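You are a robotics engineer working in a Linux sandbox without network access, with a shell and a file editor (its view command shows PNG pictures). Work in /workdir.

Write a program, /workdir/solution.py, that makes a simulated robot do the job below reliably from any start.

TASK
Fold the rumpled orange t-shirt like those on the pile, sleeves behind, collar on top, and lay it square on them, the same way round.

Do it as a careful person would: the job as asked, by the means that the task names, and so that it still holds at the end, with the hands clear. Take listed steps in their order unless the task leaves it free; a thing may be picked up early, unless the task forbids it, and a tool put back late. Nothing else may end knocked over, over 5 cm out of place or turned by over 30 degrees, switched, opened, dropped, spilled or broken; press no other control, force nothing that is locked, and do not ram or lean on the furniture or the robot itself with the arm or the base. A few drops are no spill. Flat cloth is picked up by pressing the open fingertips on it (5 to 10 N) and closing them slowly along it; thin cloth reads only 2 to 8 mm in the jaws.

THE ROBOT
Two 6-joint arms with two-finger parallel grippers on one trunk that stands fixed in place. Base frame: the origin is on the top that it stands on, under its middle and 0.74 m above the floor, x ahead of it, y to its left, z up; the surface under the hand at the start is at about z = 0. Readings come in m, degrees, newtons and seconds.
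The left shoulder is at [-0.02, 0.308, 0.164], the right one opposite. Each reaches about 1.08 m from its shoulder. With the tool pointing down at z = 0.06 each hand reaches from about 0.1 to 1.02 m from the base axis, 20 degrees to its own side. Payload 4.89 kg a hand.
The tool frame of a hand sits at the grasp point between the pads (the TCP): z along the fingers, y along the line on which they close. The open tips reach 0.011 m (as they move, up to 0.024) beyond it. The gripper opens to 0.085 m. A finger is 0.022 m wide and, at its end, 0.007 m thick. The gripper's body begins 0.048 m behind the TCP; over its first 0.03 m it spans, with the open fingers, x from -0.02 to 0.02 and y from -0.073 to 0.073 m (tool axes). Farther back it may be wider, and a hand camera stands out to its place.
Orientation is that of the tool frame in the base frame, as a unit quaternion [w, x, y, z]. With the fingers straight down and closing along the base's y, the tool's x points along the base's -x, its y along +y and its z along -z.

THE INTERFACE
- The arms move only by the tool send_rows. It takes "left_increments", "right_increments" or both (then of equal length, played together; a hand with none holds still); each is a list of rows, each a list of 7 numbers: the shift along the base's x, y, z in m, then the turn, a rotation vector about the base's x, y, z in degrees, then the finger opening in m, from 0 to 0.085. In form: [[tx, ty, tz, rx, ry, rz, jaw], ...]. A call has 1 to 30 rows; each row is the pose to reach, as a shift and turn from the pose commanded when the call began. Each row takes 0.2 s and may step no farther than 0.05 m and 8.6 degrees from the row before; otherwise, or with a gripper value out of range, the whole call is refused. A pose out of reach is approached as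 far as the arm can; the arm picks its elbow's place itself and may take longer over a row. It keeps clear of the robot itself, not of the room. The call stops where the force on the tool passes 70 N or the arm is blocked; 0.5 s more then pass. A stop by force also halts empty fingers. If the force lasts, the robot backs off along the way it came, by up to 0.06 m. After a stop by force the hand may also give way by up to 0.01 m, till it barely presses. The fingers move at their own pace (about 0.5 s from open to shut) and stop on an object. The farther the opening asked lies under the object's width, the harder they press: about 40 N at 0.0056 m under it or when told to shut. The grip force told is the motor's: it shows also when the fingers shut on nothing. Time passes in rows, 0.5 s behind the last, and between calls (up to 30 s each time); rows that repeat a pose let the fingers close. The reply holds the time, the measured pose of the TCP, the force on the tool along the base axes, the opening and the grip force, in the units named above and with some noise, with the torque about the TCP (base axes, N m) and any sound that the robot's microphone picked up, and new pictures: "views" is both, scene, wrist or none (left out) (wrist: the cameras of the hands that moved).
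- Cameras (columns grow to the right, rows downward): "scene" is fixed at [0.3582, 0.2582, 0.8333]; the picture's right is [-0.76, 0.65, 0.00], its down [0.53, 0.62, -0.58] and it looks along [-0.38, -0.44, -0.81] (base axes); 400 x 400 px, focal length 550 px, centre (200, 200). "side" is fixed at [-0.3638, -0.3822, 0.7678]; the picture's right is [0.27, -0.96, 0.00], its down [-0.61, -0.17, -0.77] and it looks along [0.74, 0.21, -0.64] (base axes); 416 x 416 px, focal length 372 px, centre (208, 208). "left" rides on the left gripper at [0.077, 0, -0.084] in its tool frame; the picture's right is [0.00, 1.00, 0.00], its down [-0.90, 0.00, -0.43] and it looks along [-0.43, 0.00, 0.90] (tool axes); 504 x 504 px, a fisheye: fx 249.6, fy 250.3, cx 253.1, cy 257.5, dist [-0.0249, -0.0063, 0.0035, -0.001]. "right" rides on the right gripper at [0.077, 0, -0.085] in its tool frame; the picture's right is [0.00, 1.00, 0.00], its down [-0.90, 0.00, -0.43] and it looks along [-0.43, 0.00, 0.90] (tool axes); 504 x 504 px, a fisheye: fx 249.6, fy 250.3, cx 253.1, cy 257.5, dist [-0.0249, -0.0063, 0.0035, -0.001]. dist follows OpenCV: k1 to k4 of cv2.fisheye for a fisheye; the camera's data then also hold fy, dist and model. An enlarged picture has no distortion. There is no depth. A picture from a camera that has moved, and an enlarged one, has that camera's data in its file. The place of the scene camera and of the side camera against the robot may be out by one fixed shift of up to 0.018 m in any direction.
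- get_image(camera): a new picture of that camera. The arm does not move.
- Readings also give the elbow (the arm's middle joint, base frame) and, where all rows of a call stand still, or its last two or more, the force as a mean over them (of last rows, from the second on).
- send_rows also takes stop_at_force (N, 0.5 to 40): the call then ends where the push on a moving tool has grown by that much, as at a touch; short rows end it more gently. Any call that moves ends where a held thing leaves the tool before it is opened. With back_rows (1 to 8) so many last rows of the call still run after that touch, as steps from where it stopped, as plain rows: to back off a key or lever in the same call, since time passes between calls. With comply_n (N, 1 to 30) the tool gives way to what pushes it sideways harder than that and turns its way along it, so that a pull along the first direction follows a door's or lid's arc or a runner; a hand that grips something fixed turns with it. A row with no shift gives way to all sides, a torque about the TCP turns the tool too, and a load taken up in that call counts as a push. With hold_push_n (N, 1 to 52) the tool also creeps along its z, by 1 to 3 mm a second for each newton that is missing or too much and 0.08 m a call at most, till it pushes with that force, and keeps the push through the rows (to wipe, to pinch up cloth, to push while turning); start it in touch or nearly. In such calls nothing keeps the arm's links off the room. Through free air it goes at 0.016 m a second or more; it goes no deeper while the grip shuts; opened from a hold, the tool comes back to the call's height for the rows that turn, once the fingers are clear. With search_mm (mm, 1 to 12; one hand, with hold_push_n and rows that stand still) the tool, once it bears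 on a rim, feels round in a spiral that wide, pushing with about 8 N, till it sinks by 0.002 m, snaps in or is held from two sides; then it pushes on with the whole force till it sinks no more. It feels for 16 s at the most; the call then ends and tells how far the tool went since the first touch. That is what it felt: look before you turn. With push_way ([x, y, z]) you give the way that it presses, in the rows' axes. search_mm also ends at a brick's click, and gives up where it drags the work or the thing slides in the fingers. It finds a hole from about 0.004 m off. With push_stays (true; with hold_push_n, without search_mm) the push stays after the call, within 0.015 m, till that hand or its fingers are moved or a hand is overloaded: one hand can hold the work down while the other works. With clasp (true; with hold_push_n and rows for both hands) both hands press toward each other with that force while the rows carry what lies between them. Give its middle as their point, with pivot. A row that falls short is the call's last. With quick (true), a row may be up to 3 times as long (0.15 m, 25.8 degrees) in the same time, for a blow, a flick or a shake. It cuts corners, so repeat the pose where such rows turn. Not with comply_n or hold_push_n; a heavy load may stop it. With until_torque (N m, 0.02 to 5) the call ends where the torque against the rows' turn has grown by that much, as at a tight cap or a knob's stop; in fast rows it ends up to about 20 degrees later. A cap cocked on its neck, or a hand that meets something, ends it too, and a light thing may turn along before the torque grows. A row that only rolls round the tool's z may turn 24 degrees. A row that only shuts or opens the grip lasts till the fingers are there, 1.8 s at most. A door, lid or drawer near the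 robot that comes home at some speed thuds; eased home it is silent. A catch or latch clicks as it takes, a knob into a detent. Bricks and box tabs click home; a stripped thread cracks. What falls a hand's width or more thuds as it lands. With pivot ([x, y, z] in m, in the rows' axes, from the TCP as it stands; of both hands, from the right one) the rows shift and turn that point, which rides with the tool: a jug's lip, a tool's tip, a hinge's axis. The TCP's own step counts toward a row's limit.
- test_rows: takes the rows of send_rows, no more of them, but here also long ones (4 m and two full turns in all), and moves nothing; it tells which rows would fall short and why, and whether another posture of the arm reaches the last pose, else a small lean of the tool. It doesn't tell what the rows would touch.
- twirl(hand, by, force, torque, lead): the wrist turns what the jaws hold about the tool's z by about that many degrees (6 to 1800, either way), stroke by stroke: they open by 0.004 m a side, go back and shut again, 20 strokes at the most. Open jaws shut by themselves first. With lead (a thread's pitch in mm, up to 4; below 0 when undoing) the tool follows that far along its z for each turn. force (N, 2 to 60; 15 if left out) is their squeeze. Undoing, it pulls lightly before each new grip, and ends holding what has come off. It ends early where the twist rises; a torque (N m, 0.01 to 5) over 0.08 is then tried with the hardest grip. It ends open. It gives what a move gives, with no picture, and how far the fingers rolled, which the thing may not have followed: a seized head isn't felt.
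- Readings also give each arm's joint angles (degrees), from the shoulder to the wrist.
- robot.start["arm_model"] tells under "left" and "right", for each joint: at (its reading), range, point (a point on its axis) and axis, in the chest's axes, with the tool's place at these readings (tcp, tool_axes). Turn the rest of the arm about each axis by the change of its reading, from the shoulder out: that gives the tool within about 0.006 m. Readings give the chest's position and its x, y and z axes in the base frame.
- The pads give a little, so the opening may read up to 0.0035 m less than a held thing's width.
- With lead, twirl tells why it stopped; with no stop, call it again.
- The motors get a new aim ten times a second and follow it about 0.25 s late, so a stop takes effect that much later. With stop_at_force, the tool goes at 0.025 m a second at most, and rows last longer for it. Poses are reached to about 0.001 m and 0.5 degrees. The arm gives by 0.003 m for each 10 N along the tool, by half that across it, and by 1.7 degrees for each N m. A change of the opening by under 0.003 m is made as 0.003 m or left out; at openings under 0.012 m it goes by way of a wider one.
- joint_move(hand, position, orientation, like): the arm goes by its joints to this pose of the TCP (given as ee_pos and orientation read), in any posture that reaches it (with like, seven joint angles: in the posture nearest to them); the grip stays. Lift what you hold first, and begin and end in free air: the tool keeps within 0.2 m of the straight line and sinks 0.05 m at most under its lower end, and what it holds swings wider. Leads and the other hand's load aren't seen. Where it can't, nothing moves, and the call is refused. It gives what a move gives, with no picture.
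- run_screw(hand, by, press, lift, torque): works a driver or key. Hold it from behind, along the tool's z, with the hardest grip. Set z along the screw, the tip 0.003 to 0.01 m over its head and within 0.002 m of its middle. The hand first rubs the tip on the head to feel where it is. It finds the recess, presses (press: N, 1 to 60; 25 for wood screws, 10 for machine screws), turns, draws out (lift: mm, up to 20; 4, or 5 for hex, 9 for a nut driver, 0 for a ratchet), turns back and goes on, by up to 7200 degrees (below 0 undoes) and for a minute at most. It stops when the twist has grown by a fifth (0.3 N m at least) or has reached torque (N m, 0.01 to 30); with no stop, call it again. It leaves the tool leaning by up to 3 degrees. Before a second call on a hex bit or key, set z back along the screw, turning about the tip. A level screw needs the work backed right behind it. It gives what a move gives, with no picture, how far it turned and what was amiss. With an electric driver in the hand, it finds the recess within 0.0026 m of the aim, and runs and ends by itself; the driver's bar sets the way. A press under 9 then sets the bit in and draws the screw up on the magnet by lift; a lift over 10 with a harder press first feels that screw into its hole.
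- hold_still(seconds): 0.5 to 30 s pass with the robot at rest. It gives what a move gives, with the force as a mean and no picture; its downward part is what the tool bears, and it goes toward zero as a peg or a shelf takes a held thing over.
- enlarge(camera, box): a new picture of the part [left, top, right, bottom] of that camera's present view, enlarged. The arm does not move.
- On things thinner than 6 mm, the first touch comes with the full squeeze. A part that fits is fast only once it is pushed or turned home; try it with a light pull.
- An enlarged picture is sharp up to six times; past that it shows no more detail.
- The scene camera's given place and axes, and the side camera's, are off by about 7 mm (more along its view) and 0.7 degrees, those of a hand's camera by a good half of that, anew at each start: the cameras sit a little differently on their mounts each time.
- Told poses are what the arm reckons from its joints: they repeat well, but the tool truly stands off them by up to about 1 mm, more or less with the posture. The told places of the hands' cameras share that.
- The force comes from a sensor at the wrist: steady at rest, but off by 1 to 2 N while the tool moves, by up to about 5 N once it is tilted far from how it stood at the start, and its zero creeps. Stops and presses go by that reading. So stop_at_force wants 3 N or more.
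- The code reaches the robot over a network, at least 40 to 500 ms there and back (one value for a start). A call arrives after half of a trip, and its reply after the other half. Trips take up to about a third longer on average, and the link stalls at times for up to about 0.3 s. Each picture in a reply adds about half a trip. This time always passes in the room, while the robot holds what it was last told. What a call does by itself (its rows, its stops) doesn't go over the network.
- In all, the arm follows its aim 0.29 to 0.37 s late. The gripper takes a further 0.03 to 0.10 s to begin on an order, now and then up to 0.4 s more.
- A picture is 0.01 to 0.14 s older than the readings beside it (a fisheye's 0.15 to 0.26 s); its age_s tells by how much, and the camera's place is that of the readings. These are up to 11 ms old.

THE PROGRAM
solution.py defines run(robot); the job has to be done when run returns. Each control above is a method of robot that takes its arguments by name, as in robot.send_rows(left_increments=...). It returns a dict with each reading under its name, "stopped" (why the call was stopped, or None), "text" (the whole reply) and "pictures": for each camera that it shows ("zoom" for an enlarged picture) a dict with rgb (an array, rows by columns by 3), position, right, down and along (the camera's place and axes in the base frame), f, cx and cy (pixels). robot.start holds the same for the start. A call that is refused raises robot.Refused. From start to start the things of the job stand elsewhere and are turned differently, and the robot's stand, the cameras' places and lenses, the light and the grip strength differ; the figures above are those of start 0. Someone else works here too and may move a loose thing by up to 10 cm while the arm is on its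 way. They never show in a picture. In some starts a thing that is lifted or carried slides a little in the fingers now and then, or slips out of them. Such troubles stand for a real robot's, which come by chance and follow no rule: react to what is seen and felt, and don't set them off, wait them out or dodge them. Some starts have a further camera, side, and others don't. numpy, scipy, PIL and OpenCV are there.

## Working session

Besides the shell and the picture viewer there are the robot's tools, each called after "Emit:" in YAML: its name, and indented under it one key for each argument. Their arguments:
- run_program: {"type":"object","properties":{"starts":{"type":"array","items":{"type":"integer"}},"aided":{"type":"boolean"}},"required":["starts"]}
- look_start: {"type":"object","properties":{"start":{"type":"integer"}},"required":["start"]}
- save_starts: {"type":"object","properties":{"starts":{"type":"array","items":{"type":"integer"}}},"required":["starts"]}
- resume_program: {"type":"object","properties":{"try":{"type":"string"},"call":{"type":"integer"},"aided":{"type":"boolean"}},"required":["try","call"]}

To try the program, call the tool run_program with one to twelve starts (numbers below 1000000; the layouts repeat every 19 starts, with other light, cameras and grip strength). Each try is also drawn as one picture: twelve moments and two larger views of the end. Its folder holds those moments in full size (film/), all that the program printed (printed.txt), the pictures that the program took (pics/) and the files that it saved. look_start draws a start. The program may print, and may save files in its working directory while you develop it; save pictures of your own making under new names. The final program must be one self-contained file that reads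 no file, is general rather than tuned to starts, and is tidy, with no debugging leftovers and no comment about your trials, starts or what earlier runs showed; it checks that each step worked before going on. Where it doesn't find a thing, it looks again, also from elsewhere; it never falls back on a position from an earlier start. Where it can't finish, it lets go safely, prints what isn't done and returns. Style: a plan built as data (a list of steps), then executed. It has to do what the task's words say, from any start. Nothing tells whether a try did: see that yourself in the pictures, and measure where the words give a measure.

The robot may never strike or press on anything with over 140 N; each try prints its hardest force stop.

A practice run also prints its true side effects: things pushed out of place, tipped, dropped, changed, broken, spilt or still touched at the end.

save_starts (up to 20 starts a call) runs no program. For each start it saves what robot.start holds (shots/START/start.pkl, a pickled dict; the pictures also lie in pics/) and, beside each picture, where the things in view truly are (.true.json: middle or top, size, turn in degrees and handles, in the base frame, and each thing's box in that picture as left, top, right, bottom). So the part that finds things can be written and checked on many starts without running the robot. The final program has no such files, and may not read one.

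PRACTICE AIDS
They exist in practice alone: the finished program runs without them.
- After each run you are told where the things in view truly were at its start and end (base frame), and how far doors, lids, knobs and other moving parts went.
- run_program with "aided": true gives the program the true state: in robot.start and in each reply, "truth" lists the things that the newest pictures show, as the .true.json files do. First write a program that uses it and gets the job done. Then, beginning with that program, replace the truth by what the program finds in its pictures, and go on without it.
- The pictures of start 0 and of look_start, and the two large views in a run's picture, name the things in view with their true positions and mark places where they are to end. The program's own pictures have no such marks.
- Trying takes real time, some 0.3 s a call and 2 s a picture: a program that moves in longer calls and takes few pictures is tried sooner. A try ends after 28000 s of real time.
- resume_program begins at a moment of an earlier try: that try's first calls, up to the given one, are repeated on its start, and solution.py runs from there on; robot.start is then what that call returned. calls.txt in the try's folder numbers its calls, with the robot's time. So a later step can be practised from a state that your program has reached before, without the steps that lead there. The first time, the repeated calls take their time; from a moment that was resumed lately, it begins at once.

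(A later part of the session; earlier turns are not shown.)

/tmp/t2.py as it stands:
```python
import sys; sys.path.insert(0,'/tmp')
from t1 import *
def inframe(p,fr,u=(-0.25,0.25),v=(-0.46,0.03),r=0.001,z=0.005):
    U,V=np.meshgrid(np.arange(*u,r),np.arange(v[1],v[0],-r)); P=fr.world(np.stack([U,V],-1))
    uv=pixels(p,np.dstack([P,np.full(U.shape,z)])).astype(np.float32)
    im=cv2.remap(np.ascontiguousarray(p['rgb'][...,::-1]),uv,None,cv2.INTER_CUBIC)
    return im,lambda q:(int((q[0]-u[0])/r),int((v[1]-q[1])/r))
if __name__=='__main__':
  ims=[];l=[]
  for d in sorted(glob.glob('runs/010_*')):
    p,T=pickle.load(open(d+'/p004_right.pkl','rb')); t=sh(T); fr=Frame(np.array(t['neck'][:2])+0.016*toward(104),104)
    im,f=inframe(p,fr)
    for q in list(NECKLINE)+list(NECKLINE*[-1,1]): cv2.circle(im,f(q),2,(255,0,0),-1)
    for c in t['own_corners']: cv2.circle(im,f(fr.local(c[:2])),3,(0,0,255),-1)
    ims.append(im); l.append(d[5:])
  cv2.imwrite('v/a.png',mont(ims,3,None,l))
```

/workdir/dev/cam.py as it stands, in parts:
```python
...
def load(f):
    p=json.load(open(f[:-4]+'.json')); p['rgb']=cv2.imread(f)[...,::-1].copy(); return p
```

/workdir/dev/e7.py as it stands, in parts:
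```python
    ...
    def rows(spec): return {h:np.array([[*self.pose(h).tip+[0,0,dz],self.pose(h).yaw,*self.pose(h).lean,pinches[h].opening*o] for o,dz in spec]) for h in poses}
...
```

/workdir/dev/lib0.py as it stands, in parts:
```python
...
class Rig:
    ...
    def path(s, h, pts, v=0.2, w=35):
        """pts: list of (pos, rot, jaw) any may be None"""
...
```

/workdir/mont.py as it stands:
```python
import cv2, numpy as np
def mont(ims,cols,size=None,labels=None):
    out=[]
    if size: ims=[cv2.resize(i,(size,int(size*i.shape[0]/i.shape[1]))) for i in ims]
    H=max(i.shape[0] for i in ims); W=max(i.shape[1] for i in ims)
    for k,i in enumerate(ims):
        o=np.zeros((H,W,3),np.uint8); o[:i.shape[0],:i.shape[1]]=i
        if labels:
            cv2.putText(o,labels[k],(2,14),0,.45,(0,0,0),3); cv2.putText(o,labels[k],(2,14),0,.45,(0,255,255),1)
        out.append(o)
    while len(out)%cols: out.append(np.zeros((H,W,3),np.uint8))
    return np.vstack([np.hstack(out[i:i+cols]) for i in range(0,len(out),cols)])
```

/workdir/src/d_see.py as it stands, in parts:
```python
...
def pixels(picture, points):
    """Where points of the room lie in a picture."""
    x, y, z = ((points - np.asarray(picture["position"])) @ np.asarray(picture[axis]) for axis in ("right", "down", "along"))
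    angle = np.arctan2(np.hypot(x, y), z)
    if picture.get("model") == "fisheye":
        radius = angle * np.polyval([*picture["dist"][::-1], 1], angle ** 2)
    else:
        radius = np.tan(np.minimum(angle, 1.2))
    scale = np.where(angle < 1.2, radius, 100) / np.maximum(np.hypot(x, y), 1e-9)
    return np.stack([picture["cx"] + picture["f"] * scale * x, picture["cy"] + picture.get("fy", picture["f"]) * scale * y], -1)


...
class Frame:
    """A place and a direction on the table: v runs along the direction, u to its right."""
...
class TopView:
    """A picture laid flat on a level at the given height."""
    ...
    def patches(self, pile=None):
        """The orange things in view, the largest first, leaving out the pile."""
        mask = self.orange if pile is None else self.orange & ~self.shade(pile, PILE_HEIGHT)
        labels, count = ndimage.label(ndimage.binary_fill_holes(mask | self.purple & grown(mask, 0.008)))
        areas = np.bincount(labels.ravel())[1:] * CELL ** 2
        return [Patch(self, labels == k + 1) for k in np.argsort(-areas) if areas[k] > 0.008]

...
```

Emit:
run_program:
  starts: [38,41,54,49,51,47]
  aided: true

```text
start 38: the program ran to its end; ended at 192 s after 81 calls; force stops 0; side effects: none; picture: runs/013_start38/film.png
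truly, at the start (base frame, m): orange t-shirt middle [0.213, -0.163, 0.026], its own corners (two of the hem, then the upper outer ends) [[0.222, -0.146, 0.001], [0.16, -0.172, 0.001], [0.122, -0.189, 0.005], [0.295, -0.107, 0.001]], the middle of its top edge [0.099, -0.148, 0.001], 24% lying open; yellow plug middle [0.164, 0.022, 0.008], turned -90.0 degrees; folded orange t-shirt middle [0.121, -0.683, 0.052], turned -106.0 degrees; yellow plug middle [0.164, 0.13, 0.008], turned -90.0 degrees; folded orange t-shirt middle [0.13, -0.691, 0.031], turned -105.0 degrees
truly, at the end (base frame, m): orange t-shirt middle [0.134, -0.669, 0.078], its own corners (two of the hem, then the upper outer ends) [[0.235, -0.674, 0.072], [0.205, -0.738, 0.087], [0.148, -0.734, 0.077], [0.129, -0.675, 0.085]], the middle of its top edge [0.202, -0.711, 0.073], 27% lying open; folded orange t-shirt middle [0.131, -0.67, 0.052], turned -110.0 degrees; folded orange t-shirt middle [0.136, -0.675, 0.031], turned -109.0 degrees; folded orange t-shirt middle [0.14, -0.672, 0.01], turned -110.0 degrees; yellow plug middle [0.164, 0.13, 0.008], turned -90.0 degrees; white plug middle [0.166, 0.174, 0.008], turned -90.0 degrees; yellow plug middle [0.164, 0.022, 0.008], turned -90.0 degrees; wiring chart middle [0.497, 0.38, 0.133], turned -90.0 degrees; yellow lead middle [0.13, 0.076, 0.003]; white plug middle [0.166, 0.282, 0.008], turned -90.0 degrees; white lead middle [0.13, 0.229, 0.003]

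start 41: the program ran to its end; ended at 201 s after 83 calls; force stops 0; side effects: none; picture: runs/013_start41/film.png
truly, at the start (base frame, m): orange t-shirt middle [0.122, -0.167, 0.026], its own corners (two of the hem, then the upper outer ends) [[0.125, -0.148, 0.001], [0.076, -0.193, 0.001], [0.045, -0.222, 0.005], [0.18, -0.087, 0.001]], the middle of its top edge [0.01, -0.191, 0.001], 24% lying open; yellow plug middle [0.164, -0.028, 0.008], turned -90.0 degrees; yellow plug middle [0.164, 0.08, 0.008], turned -90.0 degrees; wiring chart middle [0.497, 0.33, 0.133], turned -90.0 degrees; folded orange t-shirt middle [0.17, -0.738, 0.052], turned -104.0 degrees; white plug middle [0.167, 0.124, 0.008], turned -90.0 degrees
truly, at the end (base frame, m): orange t-shirt middle [0.13, -0.672, 0.058], its own corners (two of the hem, then the upper outer ends) [[0.219, -0.693, 0.073], [0.248, -0.814, 0.083], [0.055, -0.609, 0.05], [0.12, -0.606, 0.053]], the middle of its top edge [0.063, -0.547, 0.002], 38% lying open; folded orange t-shirt middle [0.171, -0.729, 0.052], turned -100.0 degrees; folded orange t-shirt middle [0.18, -0.737, 0.031], turned -99.0 degrees; folded orange t-shirt middle [0.177, -0.736, 0.01], turned -99.0 degrees; wiring chart middle [0.497, 0.33, 0.133], turned -90.0 degrees; white plug middle [0.167, 0.124, 0.008], turned -90.0 degrees; yellow plug middle [0.164, 0.08, 0.008], turned -90.0 degrees; white plug middle [0.167, 0.232, 0.008], turned -90.0 degrees; white lead middle [0.13, 0.179, 0.003]; yellow plug middle [0.164, -0.028, 0.008], turned -90.0 degrees; yellow lead middle [0.13, 0.026, 0.003]

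start 54: the program ran to its end; ended at 196 s after 80 calls; force stops 0; side effects: none; picture: runs/013_start54/film.png
truly, at the start (base frame, m): orange t-shirt middle [0.241, -0.134, 0.026], its own corners (two of the hem, then the upper outer ends) [[0.252, -0.119, 0.001], [0.187, -0.135, 0.001], [0.146, -0.145, 0.005], [0.33, -0.092, 0.001]], the middle of its top edge [0.13, -0.101, 0.001], 24% lying open; folded orange t-shirt middle [0.226, -0.602, 0.052], turned -71.0 degrees; folded orange t-shirt middle [0.237, -0.601, 0.031], turned -70.0 degrees; yellow plug middle [0.214, 0.072, 0.008], turned -90.0 degrees; folded orange t-shirt middle [0.23, -0.596, 0.01], turned -73.0 degrees; yellow plug middle [0.214, 0.18, 0.008], turned -90.0 degrees; yellow lead middle [0.18, 0.126, 0.003]
truly, at the end (base frame, m): orange t-shirt middle [0.188, -0.614, 0.067], its own corners (two of the hem, then the upper outer ends) [[0.242, -0.463, 0.073], [0.122, -0.547, 0.013], [0.265, -0.632, 0.063], [0.074, -0.642, 0.001]], the middle of its top edge [0.267, -0.693, 0.036], 32% lying open; folded orange t-shirt middle [0.227, -0.597, 0.052], turned -62.0 degrees; folded orange t-shirt middle [0.235, -0.597, 0.031], turned -61.0 degrees; folded orange t-shirt middle [0.231, -0.597, 0.01], turned -62.0 degrees; yellow plug middle [0.214, 0.072, 0.008], turned -90.0 degrees; yellow plug middle [0.214, 0.18, 0.008], turned -90.0 degrees; white plug middle [0.216, 0.224, 0.008], turned -90.0 degrees; yellow lead middle [0.18, 0.126, 0.003]; white lead middle [0.18, 0.279, 0.003]; white plug middle [0.216, 0.332, 0.008], turned -90.0 degrees; wiring chart middle [0.547, 0.43, 0.133], turned -90.0 degrees

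start 49: the program ran to its end; ended at 50 s after 21 calls; force stops 0; side effects: promo tee is still touched; picture: runs/013_start49/film.png
truly, at the start (base frame, m): orange t-shirt middle [0.182, -0.215, 0.026], its own corners (two of the hem, then the upper outer ends) [[0.188, -0.197, 0.001], [0.131, -0.233, 0.001], [0.096, -0.256, 0.005], [0.253, -0.147, 0.001]], the middle of its top edge [0.067, -0.219, 0.001], 24% lying open; yellow plug middle [0.164, 0.022, 0.008], turned -90.0 degrees; yellow plug middle [0.164, 0.13, 0.008], turned -90.0 degrees; wiring chart middle [0.497, 0.38, 0.133], turned -90.0 degrees; yellow lead middle [0.13, 0.076, 0.003]; folded orange t-shirt middle [0.076, -0.643, 0.052], turned -70.0 degrees; white plug middle [0.166, 0.174, 0.008], turned -90.0 degrees
truly, at the end (base frame, m): orange t-shirt middle [0.41, -0.322, 0.021], its own corners (two of the hem, then the upper outer ends) [[0.415, -0.238, 0.014], [0.326, -0.211, 0.002], [0.31, -0.232, 0.001], [0.534, -0.359, 0.045]], the middle of its top edge [0.335, -0.349, 0.041], 30% lying open; yellow plug middle [0.164, 0.022, 0.008], turned -90.0 degrees; red hopper middle [0.287, -0.39, -0.324], turned -90.0 degrees; folded orange t-shirt middle [0.087, -0.643, 0.031], turned -69.0 degrees; folded orange t-shirt middle [0.08, -0.638, 0.01], turned -72.0 degrees; yellow lead middle [0.13, 0.076, 0.003]; folded orange t-shirt middle [0.076, -0.643, 0.052], turned -70.0 degrees; grey parts tray middle [0.375, -0.43, -0.331], turned -90.0 degrees; yellow plug middle [0.164, 0.13, 0.008], turned -90.0 degrees

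start 51: the program ran to its end; ended at 220 s after 79 calls; force stops 0; side effects: none; picture: runs/013_start51/film.png
truly, at the start (base frame, m): orange t-shirt middle [0.267, -0.086, 0.026], its own corners (two of the hem, then the upper outer ends) [[0.272, -0.068, 0.001], [0.217, -0.105, 0.001], [0.182, -0.129, 0.005], [0.336, -0.015, 0.001]], the middle of its top edge [0.152, -0.094, 0.001], 24% lying open; yellow plug middle [0.214, 0.072, 0.008], turned -90.0 degrees; folded orange t-shirt middle [0.159, -0.631, 0.052], turned -98.0 degrees; folded orange t-shirt middle [0.169, -0.64, 0.031], turned -97.0 degrees
truly, at the end (base frame, m): orange t-shirt middle [0.12, -0.635, 0.065], its own corners (two of the hem, then the upper outer ends) [[0.264, -0.583, 0.091], [0.245, -0.681, 0.082], [0.122, -0.643, 0.067], [0.036, -0.581, 0.026]], the middle of its top edge [0.098, -0.724, 0.07], 37% lying open; folded orange t-shirt middle [0.158, -0.626, 0.052], turned -97.0 degrees; folded orange t-shirt middle [0.168, -0.632, 0.031], turned -96.0 degrees; folded orange t-shirt middle [0.166, -0.63, 0.01], turned -96.0 degrees; yellow plug middle [0.214, 0.072, 0.008], turned -90.0 degrees; yellow plug middle [0.214, 0.18, 0.008], turned -90.0 degrees; white plug middle [0.216, 0.224, 0.008], turned -90.0 degrees; yellow lead middle [0.18, 0.126, 0.003]; white lead middle [0.18, 0.279, 0.003]; white plug middle [0.216, 0.332, 0.008], turned -90.0 degrees; wiring chart middle [0.547, 0.43, 0.133], turned -90.0 degrees

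start 47: the program ran to its end; ended at 117 s after 47 calls; force stops 0; side effects: promo tee is still touched; picture: runs/013_start47/film.png
truly, at the start (base frame, m): orange t-shirt middle [0.103, -0.155, 0.026], its own corners (two of the hem, then the upper outer ends) [[0.109, -0.137, 0.001], [0.053, -0.174, 0.001], [0.017, -0.197, 0.005], [0.173, -0.086, 0.001]], the middle of its top edge [-0.012, -0.16, 0.001], 24% lying open; yellow plug middle [0.164, -0.028, 0.008], turned -90.0 degrees; yellow plug middle [0.164, 0.08, 0.008], turned -90.0 degrees; folded orange t-shirt middle [0.116, -0.72, 0.052], turned -80.0 degrees; yellow lead middle [0.13, 0.026, 0.003]; white plug middle [0.166, 0.124, 0.008], turned -90.0 degrees; folded orange t-shirt middle [0.129, -0.715, 0.031], turned -79.0 degrees
truly, at the end (base frame, m): orange t-shirt middle [0.318, -0.27, 0.007], its own corners (two of the hem, then the upper outer ends) [[0.471, -0.464, 0.019], [0.248, -0.513, 0.011], [0.183, -0.218, 0.001], [0.321, -0.145, 0.016]], the middle of its top edge [0.288, -0.078, 0.002], 73% lying open; yellow plug middle [0.164, -0.028, 0.008], turned -90.0 degrees; folded orange t-shirt middle [0.129, -0.715, 0.031], turned -79.0 degrees; folded orange t-shirt middle [0.122, -0.711, 0.01], turned -82.0 degrees; folded orange t-shirt middle [0.116, -0.72, 0.052], turned -80.0 degrees; yellow lead middle [0.13, 0.026, 0.003]; yellow plug middle [0.164, 0.08, 0.008], turned -90.0 degrees; white plug middle [0.166, 0.124, 0.008], turned -90.0 degrees; grey parts tray middle [0.375, -0.48, -0.331], turned -90.0 degrees; white lead middle [0.13, 0.179, 0.003]
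```

```bash
cd /workdir; cat > show.py <<'E'
"""show.py RUN [starts]: the pictures after the survey, each centred on the shirt; -> v/a.png"""
import sys; sys.path.insert(0,'/tmp')
from t1 import *
from t2 import inframe
run=sys.argv[1]; lo,hi=(int(a) for a in sys.argv[2].split(':')); rows=[]; R=float(sys.argv[3]) if len(sys.argv)>3 else 0.0024
only=sys.argv[4].split(',') if len(sys.argv)>4 else None
for d in sorted(sum((glob.glob(f'runs/{r}_*') for r in run.split(',')),[])):
    if only and d.split('start')[1] not in only: continue
    fs=[f for f in sorted(glob.glob(d+'/p*.pkl'))]
    import re
    L=open(d+'/log.txt').read(); m=re.search(r'SURVEYED (\d+)',L); n0=int(m.group(1)) if m else [k for k,f in enumerate(fs) if 'left' in f][1]
    row=[]
    for f in fs[n0:][lo:hi]:
        p,T=pickle.load(open(f,'rb')); P=TopView(p,0.005).patches(); high=p['position'][2]<0.41
        c=min((q.middle for q in P),key=lambda m:np.linalg.norm(m-p['position'][:2])) if P else np.array(p['position'][:2])
        if high: c=np.array(p['position'][:2])
        k=0.65 if high else 1
        im,_=inframe(p,Frame(c,103 if not high else 0),(-0.25*k,0.25*k),(-0.27*k,0.27*k),R*k,0.07 if high else 0.005); row.append((im,d.split('start')[1]+' '+os.path.basename(f)[1:4]))
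    rows.append(row)
n=max(map(len,rows)); ims=[];l=[]
for r in rows:
    r=r+[(np.zeros((9,9,3),np.uint8),'')]*(n-len(r)); ims+=[a for a,b in r]; l+=[b for a,b in r]
cv2.imwrite('v/a.png',mont(ims,n if n>2 else 3*n,None,l))
E
cp /tmp/t1.py dev/t1.py; cp /tmp/t2.py dev/t2.py; sed -i "s#'/tmp'#'/workdir/dev'#" dev/t2.py show.py; python3 show.py 013 1:11 0.0026; for s in 49 47; do grep -v '^Room' runs/013_start$s/log.txt | tail -22 | grep -v '^ *File\|~~\|^    ' | tail -7 | cut -c1-230; done
```

```text
   ! right hand out of reach, approached as far as the arm can: row 9 (row 9: the arm would meet the robot's body; short by 0.005 m and 0.0 degrees)
#20 t=48.3 real=16 cpu=0.0 n=3 R [0.269, -0.295, 0.035] F[-0.5, 0.6, 0.7] w0.0408 g0.2 
   ! right hand out of reach, approached as far as the arm can: row 1 (row 1: the arm would meet the robot's body; short by 0.0 m and 0.0 degrees)
#21 t=50.1 real=23 cpu=0.0 n=1 R [0.269, -0.295, 0.036] F[-0.1, 0.5, 0.6] w0.0 g21.5 
Traceback (most recent call last):
<run_path>.Setback: the right hand holds no cloth

   ! hardest press of base, trunk or arm so far: 77 N
   ! stops so far: 1
Traceback (most recent call last):
<run_path>.Setback: the left hand holds no cloth
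```

View /workdir/v/a.png

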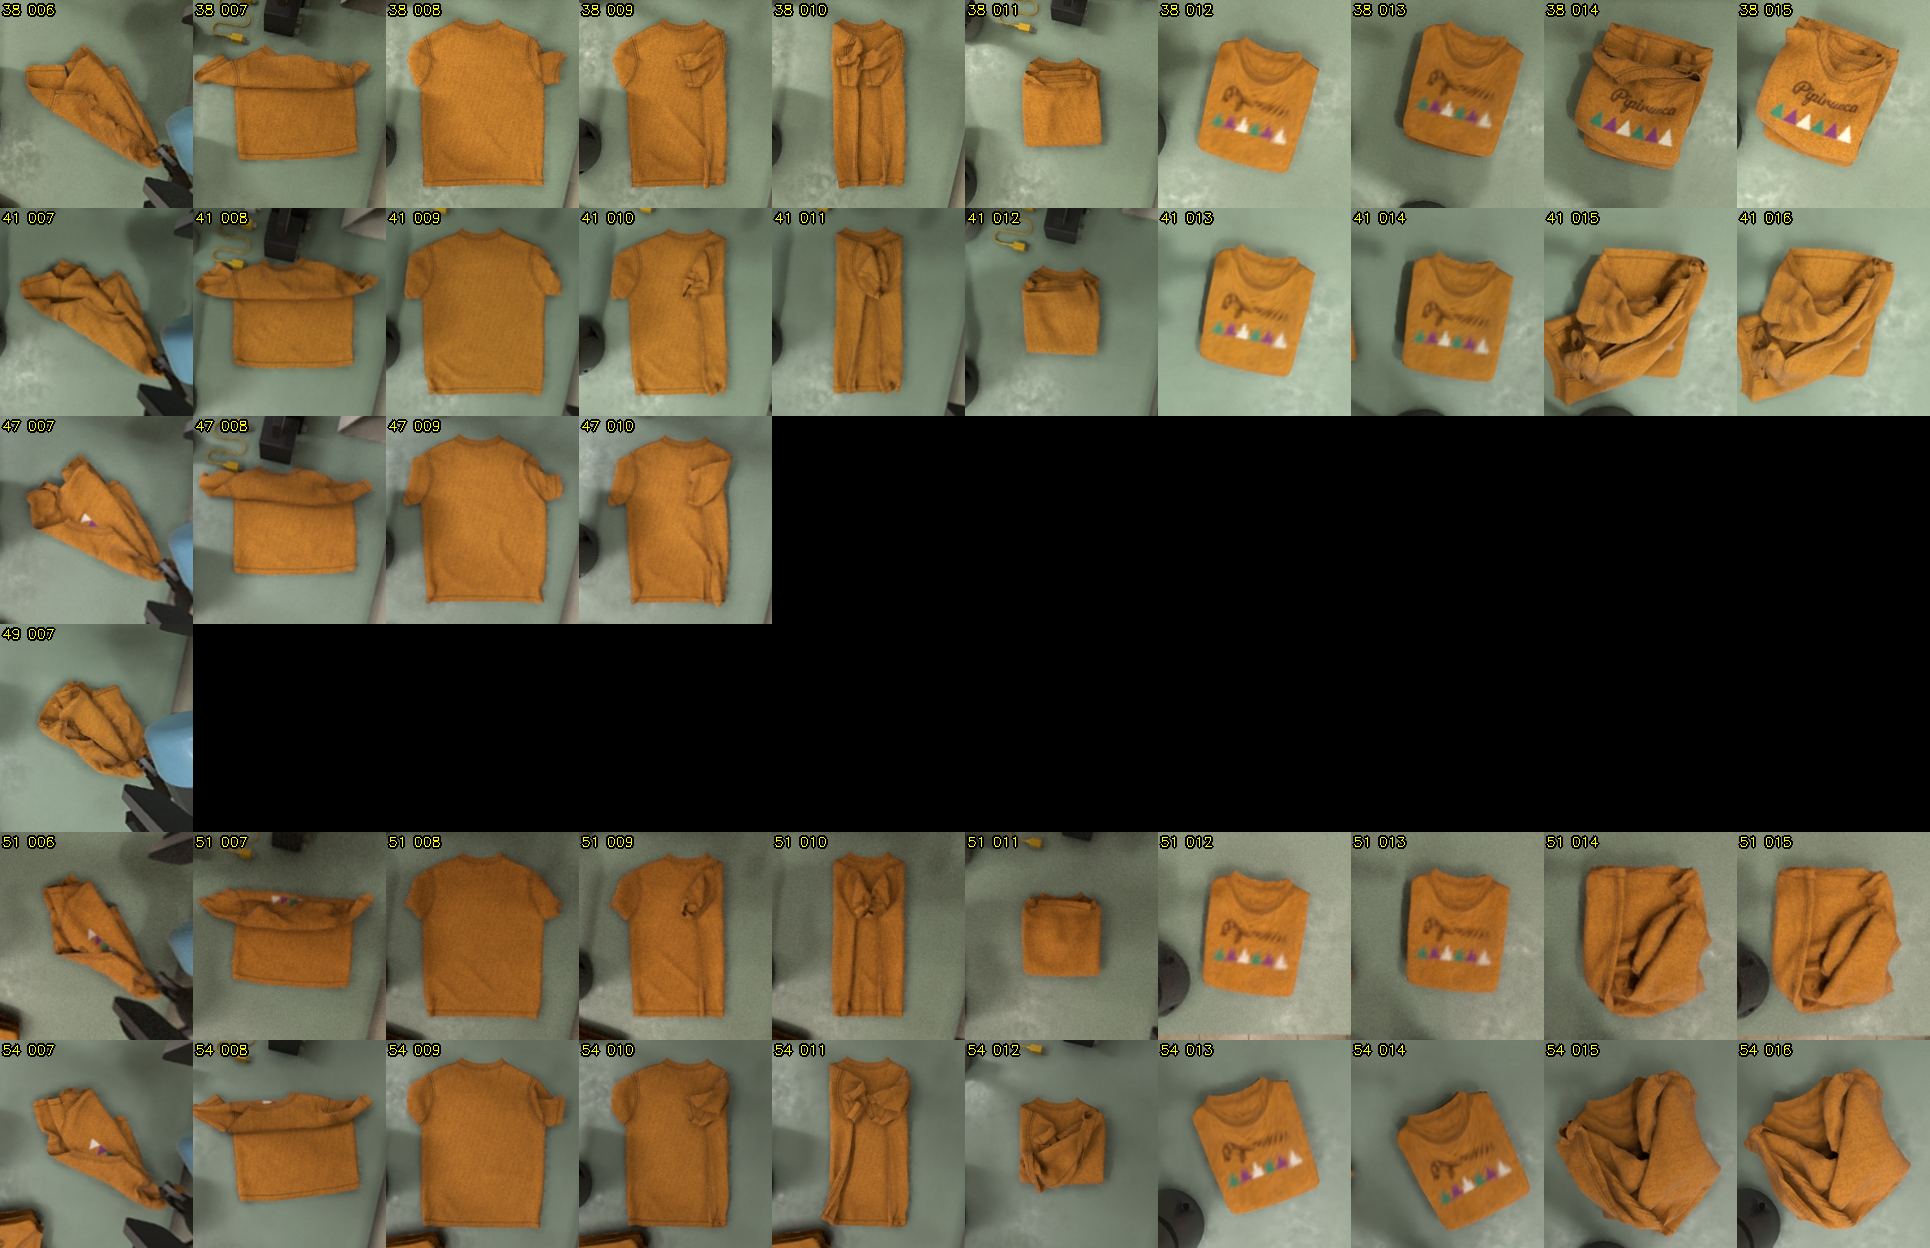

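```bash
cd /workdir; grep -A14 'MARK far' runs/013_start47/log.txt | cut -c1-260; echo; grep '!\|clearance' runs/013_start{38,41,51,54,49}/log.txt | cut -c10-220 | head -20; for s in 38 41 51 54; do echo == $s; grep 'reaches\|packet Slab' runs/013_start$s/log.txt | tail -2| cut -c1-250; grep -A8 'MARK fetched' runs/013_start$s/log.txt | grep -o '^#[0-9]* t=[0-9.]*\|n=[0-9]*\|[LR] \[[^]]*\]\| w[0-9.]*' | tr '\n' ' '; echo; done; python3 show.py 013 5:7 0.001 38,41,51,54
```

```text
MARK far call 44
#45 t=113.5 real=9 cpu=0.4 n=18 L [0.135, -0.256, 0.031] F[-0.4, -0.6, -0.9] w0.0304 g0.0 R [0.25, -0.511, 0.028] F[-0.4, -0.8, 0.6] w0.0304 g0.1 
   ! the left forearm leant on something, up to 40 N
   ! hardest press of base, trunk or arm so far: 39 N
#46 t=115.7 real=15 cpu=0.0 n=3 L [0.13, -0.258, 0.043] F[0.0, 0.1, -1.6] w0.0304 g0.1 R [0.25, -0.511, 0.028] F[-1.0, -1.1, 1.2] w0.0304 g0.0 stopped in row 3 (left hand): the arm was blocked (forearm on somethin
   ! the left forearm leant on something, up to 79 N
   ! hardest press of base, trunk or arm so far: 77 N
   ! stops so far: 1
   ! stopped in row 3 (left hand): the arm was blocked (forearm on something outside); the commanded pose is now the measured one
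#47 t=117.1 real=12 cpu=0.0 n=1 L [0.129, -0.258, 0.043] F[0.0, -0.3, -1.5] w0.0 g16.6 R [0.25, -0.511, 0.028] F[-1.0, -0.9, 2.2] w0.0024 g20.8 
   ! hardest press of base, trunk or arm so far: 77 N
   ! stops so far: 1
Traceback (most recent call last):
  File "solution.py", line 939, in run
    try: trial(Spy(robot))

start38/log.txt:   clearance -0.002 ['fold_up', 'carry'] left node 0/8 wall [ 0.46 -0.42  0.01] -126 [-5. -6.]
start41/log.txt:   clearance -0.011 ['fold_up', 'pinch'] left node 11/11 joint [ 0.45 -0.44  0.01] -124 [-4. -7.]
start41/log.txt:   ! left hand out of reach, approached as far as the arm can: row 20 (row 20: joint 3 at its end (1 is at the shoulder); short by 0.009 m and 2.0 degrees)
start41/log.txt:   clearance -0.003 ['fold_up', 'carry'] left node 0/8 wall [ 0.45 -0.44  0.01] -124 [-4. -8.]
start54/log.txt:   clearance -0.004 ['fold_side', 'carry'] right node 0/5 pile [ 0.28 -0.45  0.01] -76 [-2.  8.]
start49/log.txt:   ! right hand out of reach, approached as far as the arm can: row 9 (row 9: the arm would meet the robot's body; short by 0.005 m and 0.0 degrees)
start49/log.txt:   ! right hand out of reach, approached as far as the arm can: row 1 (row 1: the arm would meet the robot's body; short by 0.0 m and 0.0 degrees)
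== 38
   reaches [0.085, 0.087, 0.087, 0.087, 0.086, 0.085, 0.084, 0.083, 0.084, 0.085, 0.083, 0.08, 0.096, 0.098, 0.1, 0.101, 0.102, 0.102, 0.102, 0.101, 0.1, 0.103, 0.107, 0.105] length 0.435
   packet Slab(origin=array([ 0.30267758, -0.14721724]), turn=np.float64(103.6181715538233), size=array([0.20318216, 0.22349899])) 0.9531609559285471
#67 t=155.9 n=25 L [0.367, -0.052, 0.038]  w0.05 R [0.201, -0.089, 0.039]  w0.05 #68 t=157.2 n=3 L [0.367, -0.052, 0.032]  w0.05 R [0.201, -0.089, 0.033]  w0.05 #69 t=158.9 n=1 L [0.367, -0.052, 0.033]  w0.0032 R [0.201, -0.089, 0.034]  w0.0041 #70 t=165.7 n=30 L [0.43, -0.423, 0.146]  w0.0028 R [0.394, -0.585, 0.146]  w0.0041 #71 t=166.8 n=2 L [0.443, -0.426, 0.11]  w0.0028 R [0.409, -0.588, 0.11]  w0.0041 #72 t=167.9 n=1 L [0.443, -0.426, 0.11]  w0.04 R [0.409, -0.588, 0.11]  w0.04 #73 t=169.3 n=3 L [0.464, -0.429, 0.18]  w0.04 R [0.428, -0.593, 0.181]  w0.04 #74 t=173.9 n=15 L [0.341, 0.12, 0.322]  w0.0853 R [0.436, -0.491, 0.302]  w0.0853 
== 41
   reaches [0.092, 0.092, 0.091, 0.089, 0.087, 0.084, 0.082, 0.081, 0.08, 0.079, 0.078, 0.078, 0.085, 0.086, 0.088, 0.089, 0.09, 0.091, 0.091, 0.09, 0.09, 0.092, 0.094, 0.094] length 0.430
   packet Slab(origin=array([ 0.30562132, -0.16984162]), turn=np.float64(102.47548534783421), size=array([0.1986909 , 0.22058084])) 0.9433367111367225
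#70 t=166.4 n=25 L [0.366, -0.075, 0.038]  w0.0499 R [0.209, -0.115, 0.038]  w0.0505 #71 t=167.7 n=3 L [0.366, -0.075, 0.031]  w0.0499 R [0.208, -0.115, 0.033]  w0.0505 #72 t=169.3 n=1 L [0.366, -0.075, 0.032]  w0.0025 R [0.208, -0.115, 0.033]  w0.0056 #73 t=176.2 n=30 L [0.38, -0.411, 0.159]  w0.0025 R [0.351, -0.57, 0.16]  w0.0053 #74 t=177.5 n=3 L [0.41, -0.416, 0.11]  w0.0025 R [0.378, -0.575, 0.111]  w0.0053 #75 t=178.6 n=1 L [0.409, -0.416, 0.11]  w0.0403 R [0.379, -0.575, 0.111]  w0.04 #76 t=179.9 n=3 L [0.428, -0.416, 0.179]  w0.0403 R [0.399, -0.578, 0.181]  w0.04 #77 t=183.6 n=14 L [0.334, 0.12, 0.323]  w0.0853 R [0.402, -0.487, 0.302]  w0.0853 
== 51
   reaches [0.099, 0.1, 0.1, 0.1, 0.099, 0.097, 0.096, 0.095, 0.094, 0.095, 0.095, 0.094, 0.086, 0.087, 0.089, 0.09, 0.091, 0.09, 0.091, 0.091, 0.091, 0.091, 0.093, 0.093] length 0.428
   packet Slab(origin=array([ 0.3380417, -0.1510878]), turn=np.float64(102.99134635930889), size=array([0.20568426, 0.21182489])) 0.9560916417134082
#66 t=180.6 n=25 L [0.405, -0.056, 0.038]  w0.0504 R [0.239, -0.09, 0.039]  w0.05 #67 t=182.2 n=3 L [0.405, -0.056, 0.032]  w0.0504 R [0.239, -0.09, 0.035]  w0.05 #68 t=184.7 n=1 L [0.405, -0.056, 0.033]  w0.0043 R [0.239, -0.09, 0.035]  w0.004 #69 t=192.0 n=30 L [0.43, -0.404, 0.146]  w0.0043 R [0.418, -0.572, 0.146]  w0.004 #70 t=193.4 n=2 L [0.445, -0.406, 0.11]  w0.0043 R [0.433, -0.574, 0.11]  w0.004 #71 t=195.1 n=1 L [0.445, -0.406, 0.11]  w0.0403 R [0.433, -0.574, 0.11]  w0.04 #72 t=196.7 n=3 L [0.465, -0.405, 0.179]  w0.0403 R [0.453, -0.576, 0.181]  w0.04 #73 t=200.8 n=14 L [0.383, 0.121, 0.323]  w0.0851 R [0.444, -0.485, 0.302]  w0.0851 
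== 54
   reaches [0.11, 0.103, 0.1, 0.101, 0.099, 0.098, 0.098, 0.098, 0.098, 0.1, 0.1, 0.099, 0.103, 0.105, 0.105, 0.105, 0.105, 0.105, 0.106, 0.104, 0.103, 0.108, 0.112, 0.109] length 0.440
   packet Slab(origin=array([ 0.33510062, -0.15204662]), turn=np.float64(103.87160115882948), size=array([0.22268841, 0.22681054])) 0.9329200748573979
#68 t=162.3 n=25 L [0.409, -0.058, 0.038]  w0.05 R [0.224, -0.085, 0.038]  w0.05 #69 t=163.6 n=3 L [0.409, -0.058, 0.036]  w0.05 R [0.224, -0.085, 0.033]  w0.05 #70 t=165.9 n=1 L [0.41, -0.058, 0.036]  w0.0032 R [0.224, -0.085, 0.034]  w0.0024 #71 t=173.0 n=30 L [0.254, -0.432, 0.246]  w0.0024 R [0.341, -0.598, 0.248]  w0.0019 #72 t=175.7 n=10 L [0.353, -0.379, 0.109]  w0.0024 R [0.45, -0.539, 0.11]  w0.0019 #73 t=177.1 n=1 L [0.353, -0.379, 0.11]  w0.0405 R [0.45, -0.54, 0.11]  w0.04 #74 t=178.5 n=3 L [0.371, -0.37, 0.18]  w0.0405 R [0.467, -0.53, 0.18]  w0.04 #75 t=182.6 n=16 L [0.387, 0.12, 0.323]  w0.0853 R [0.41, -0.497, 0.303]  w0.0853 
```

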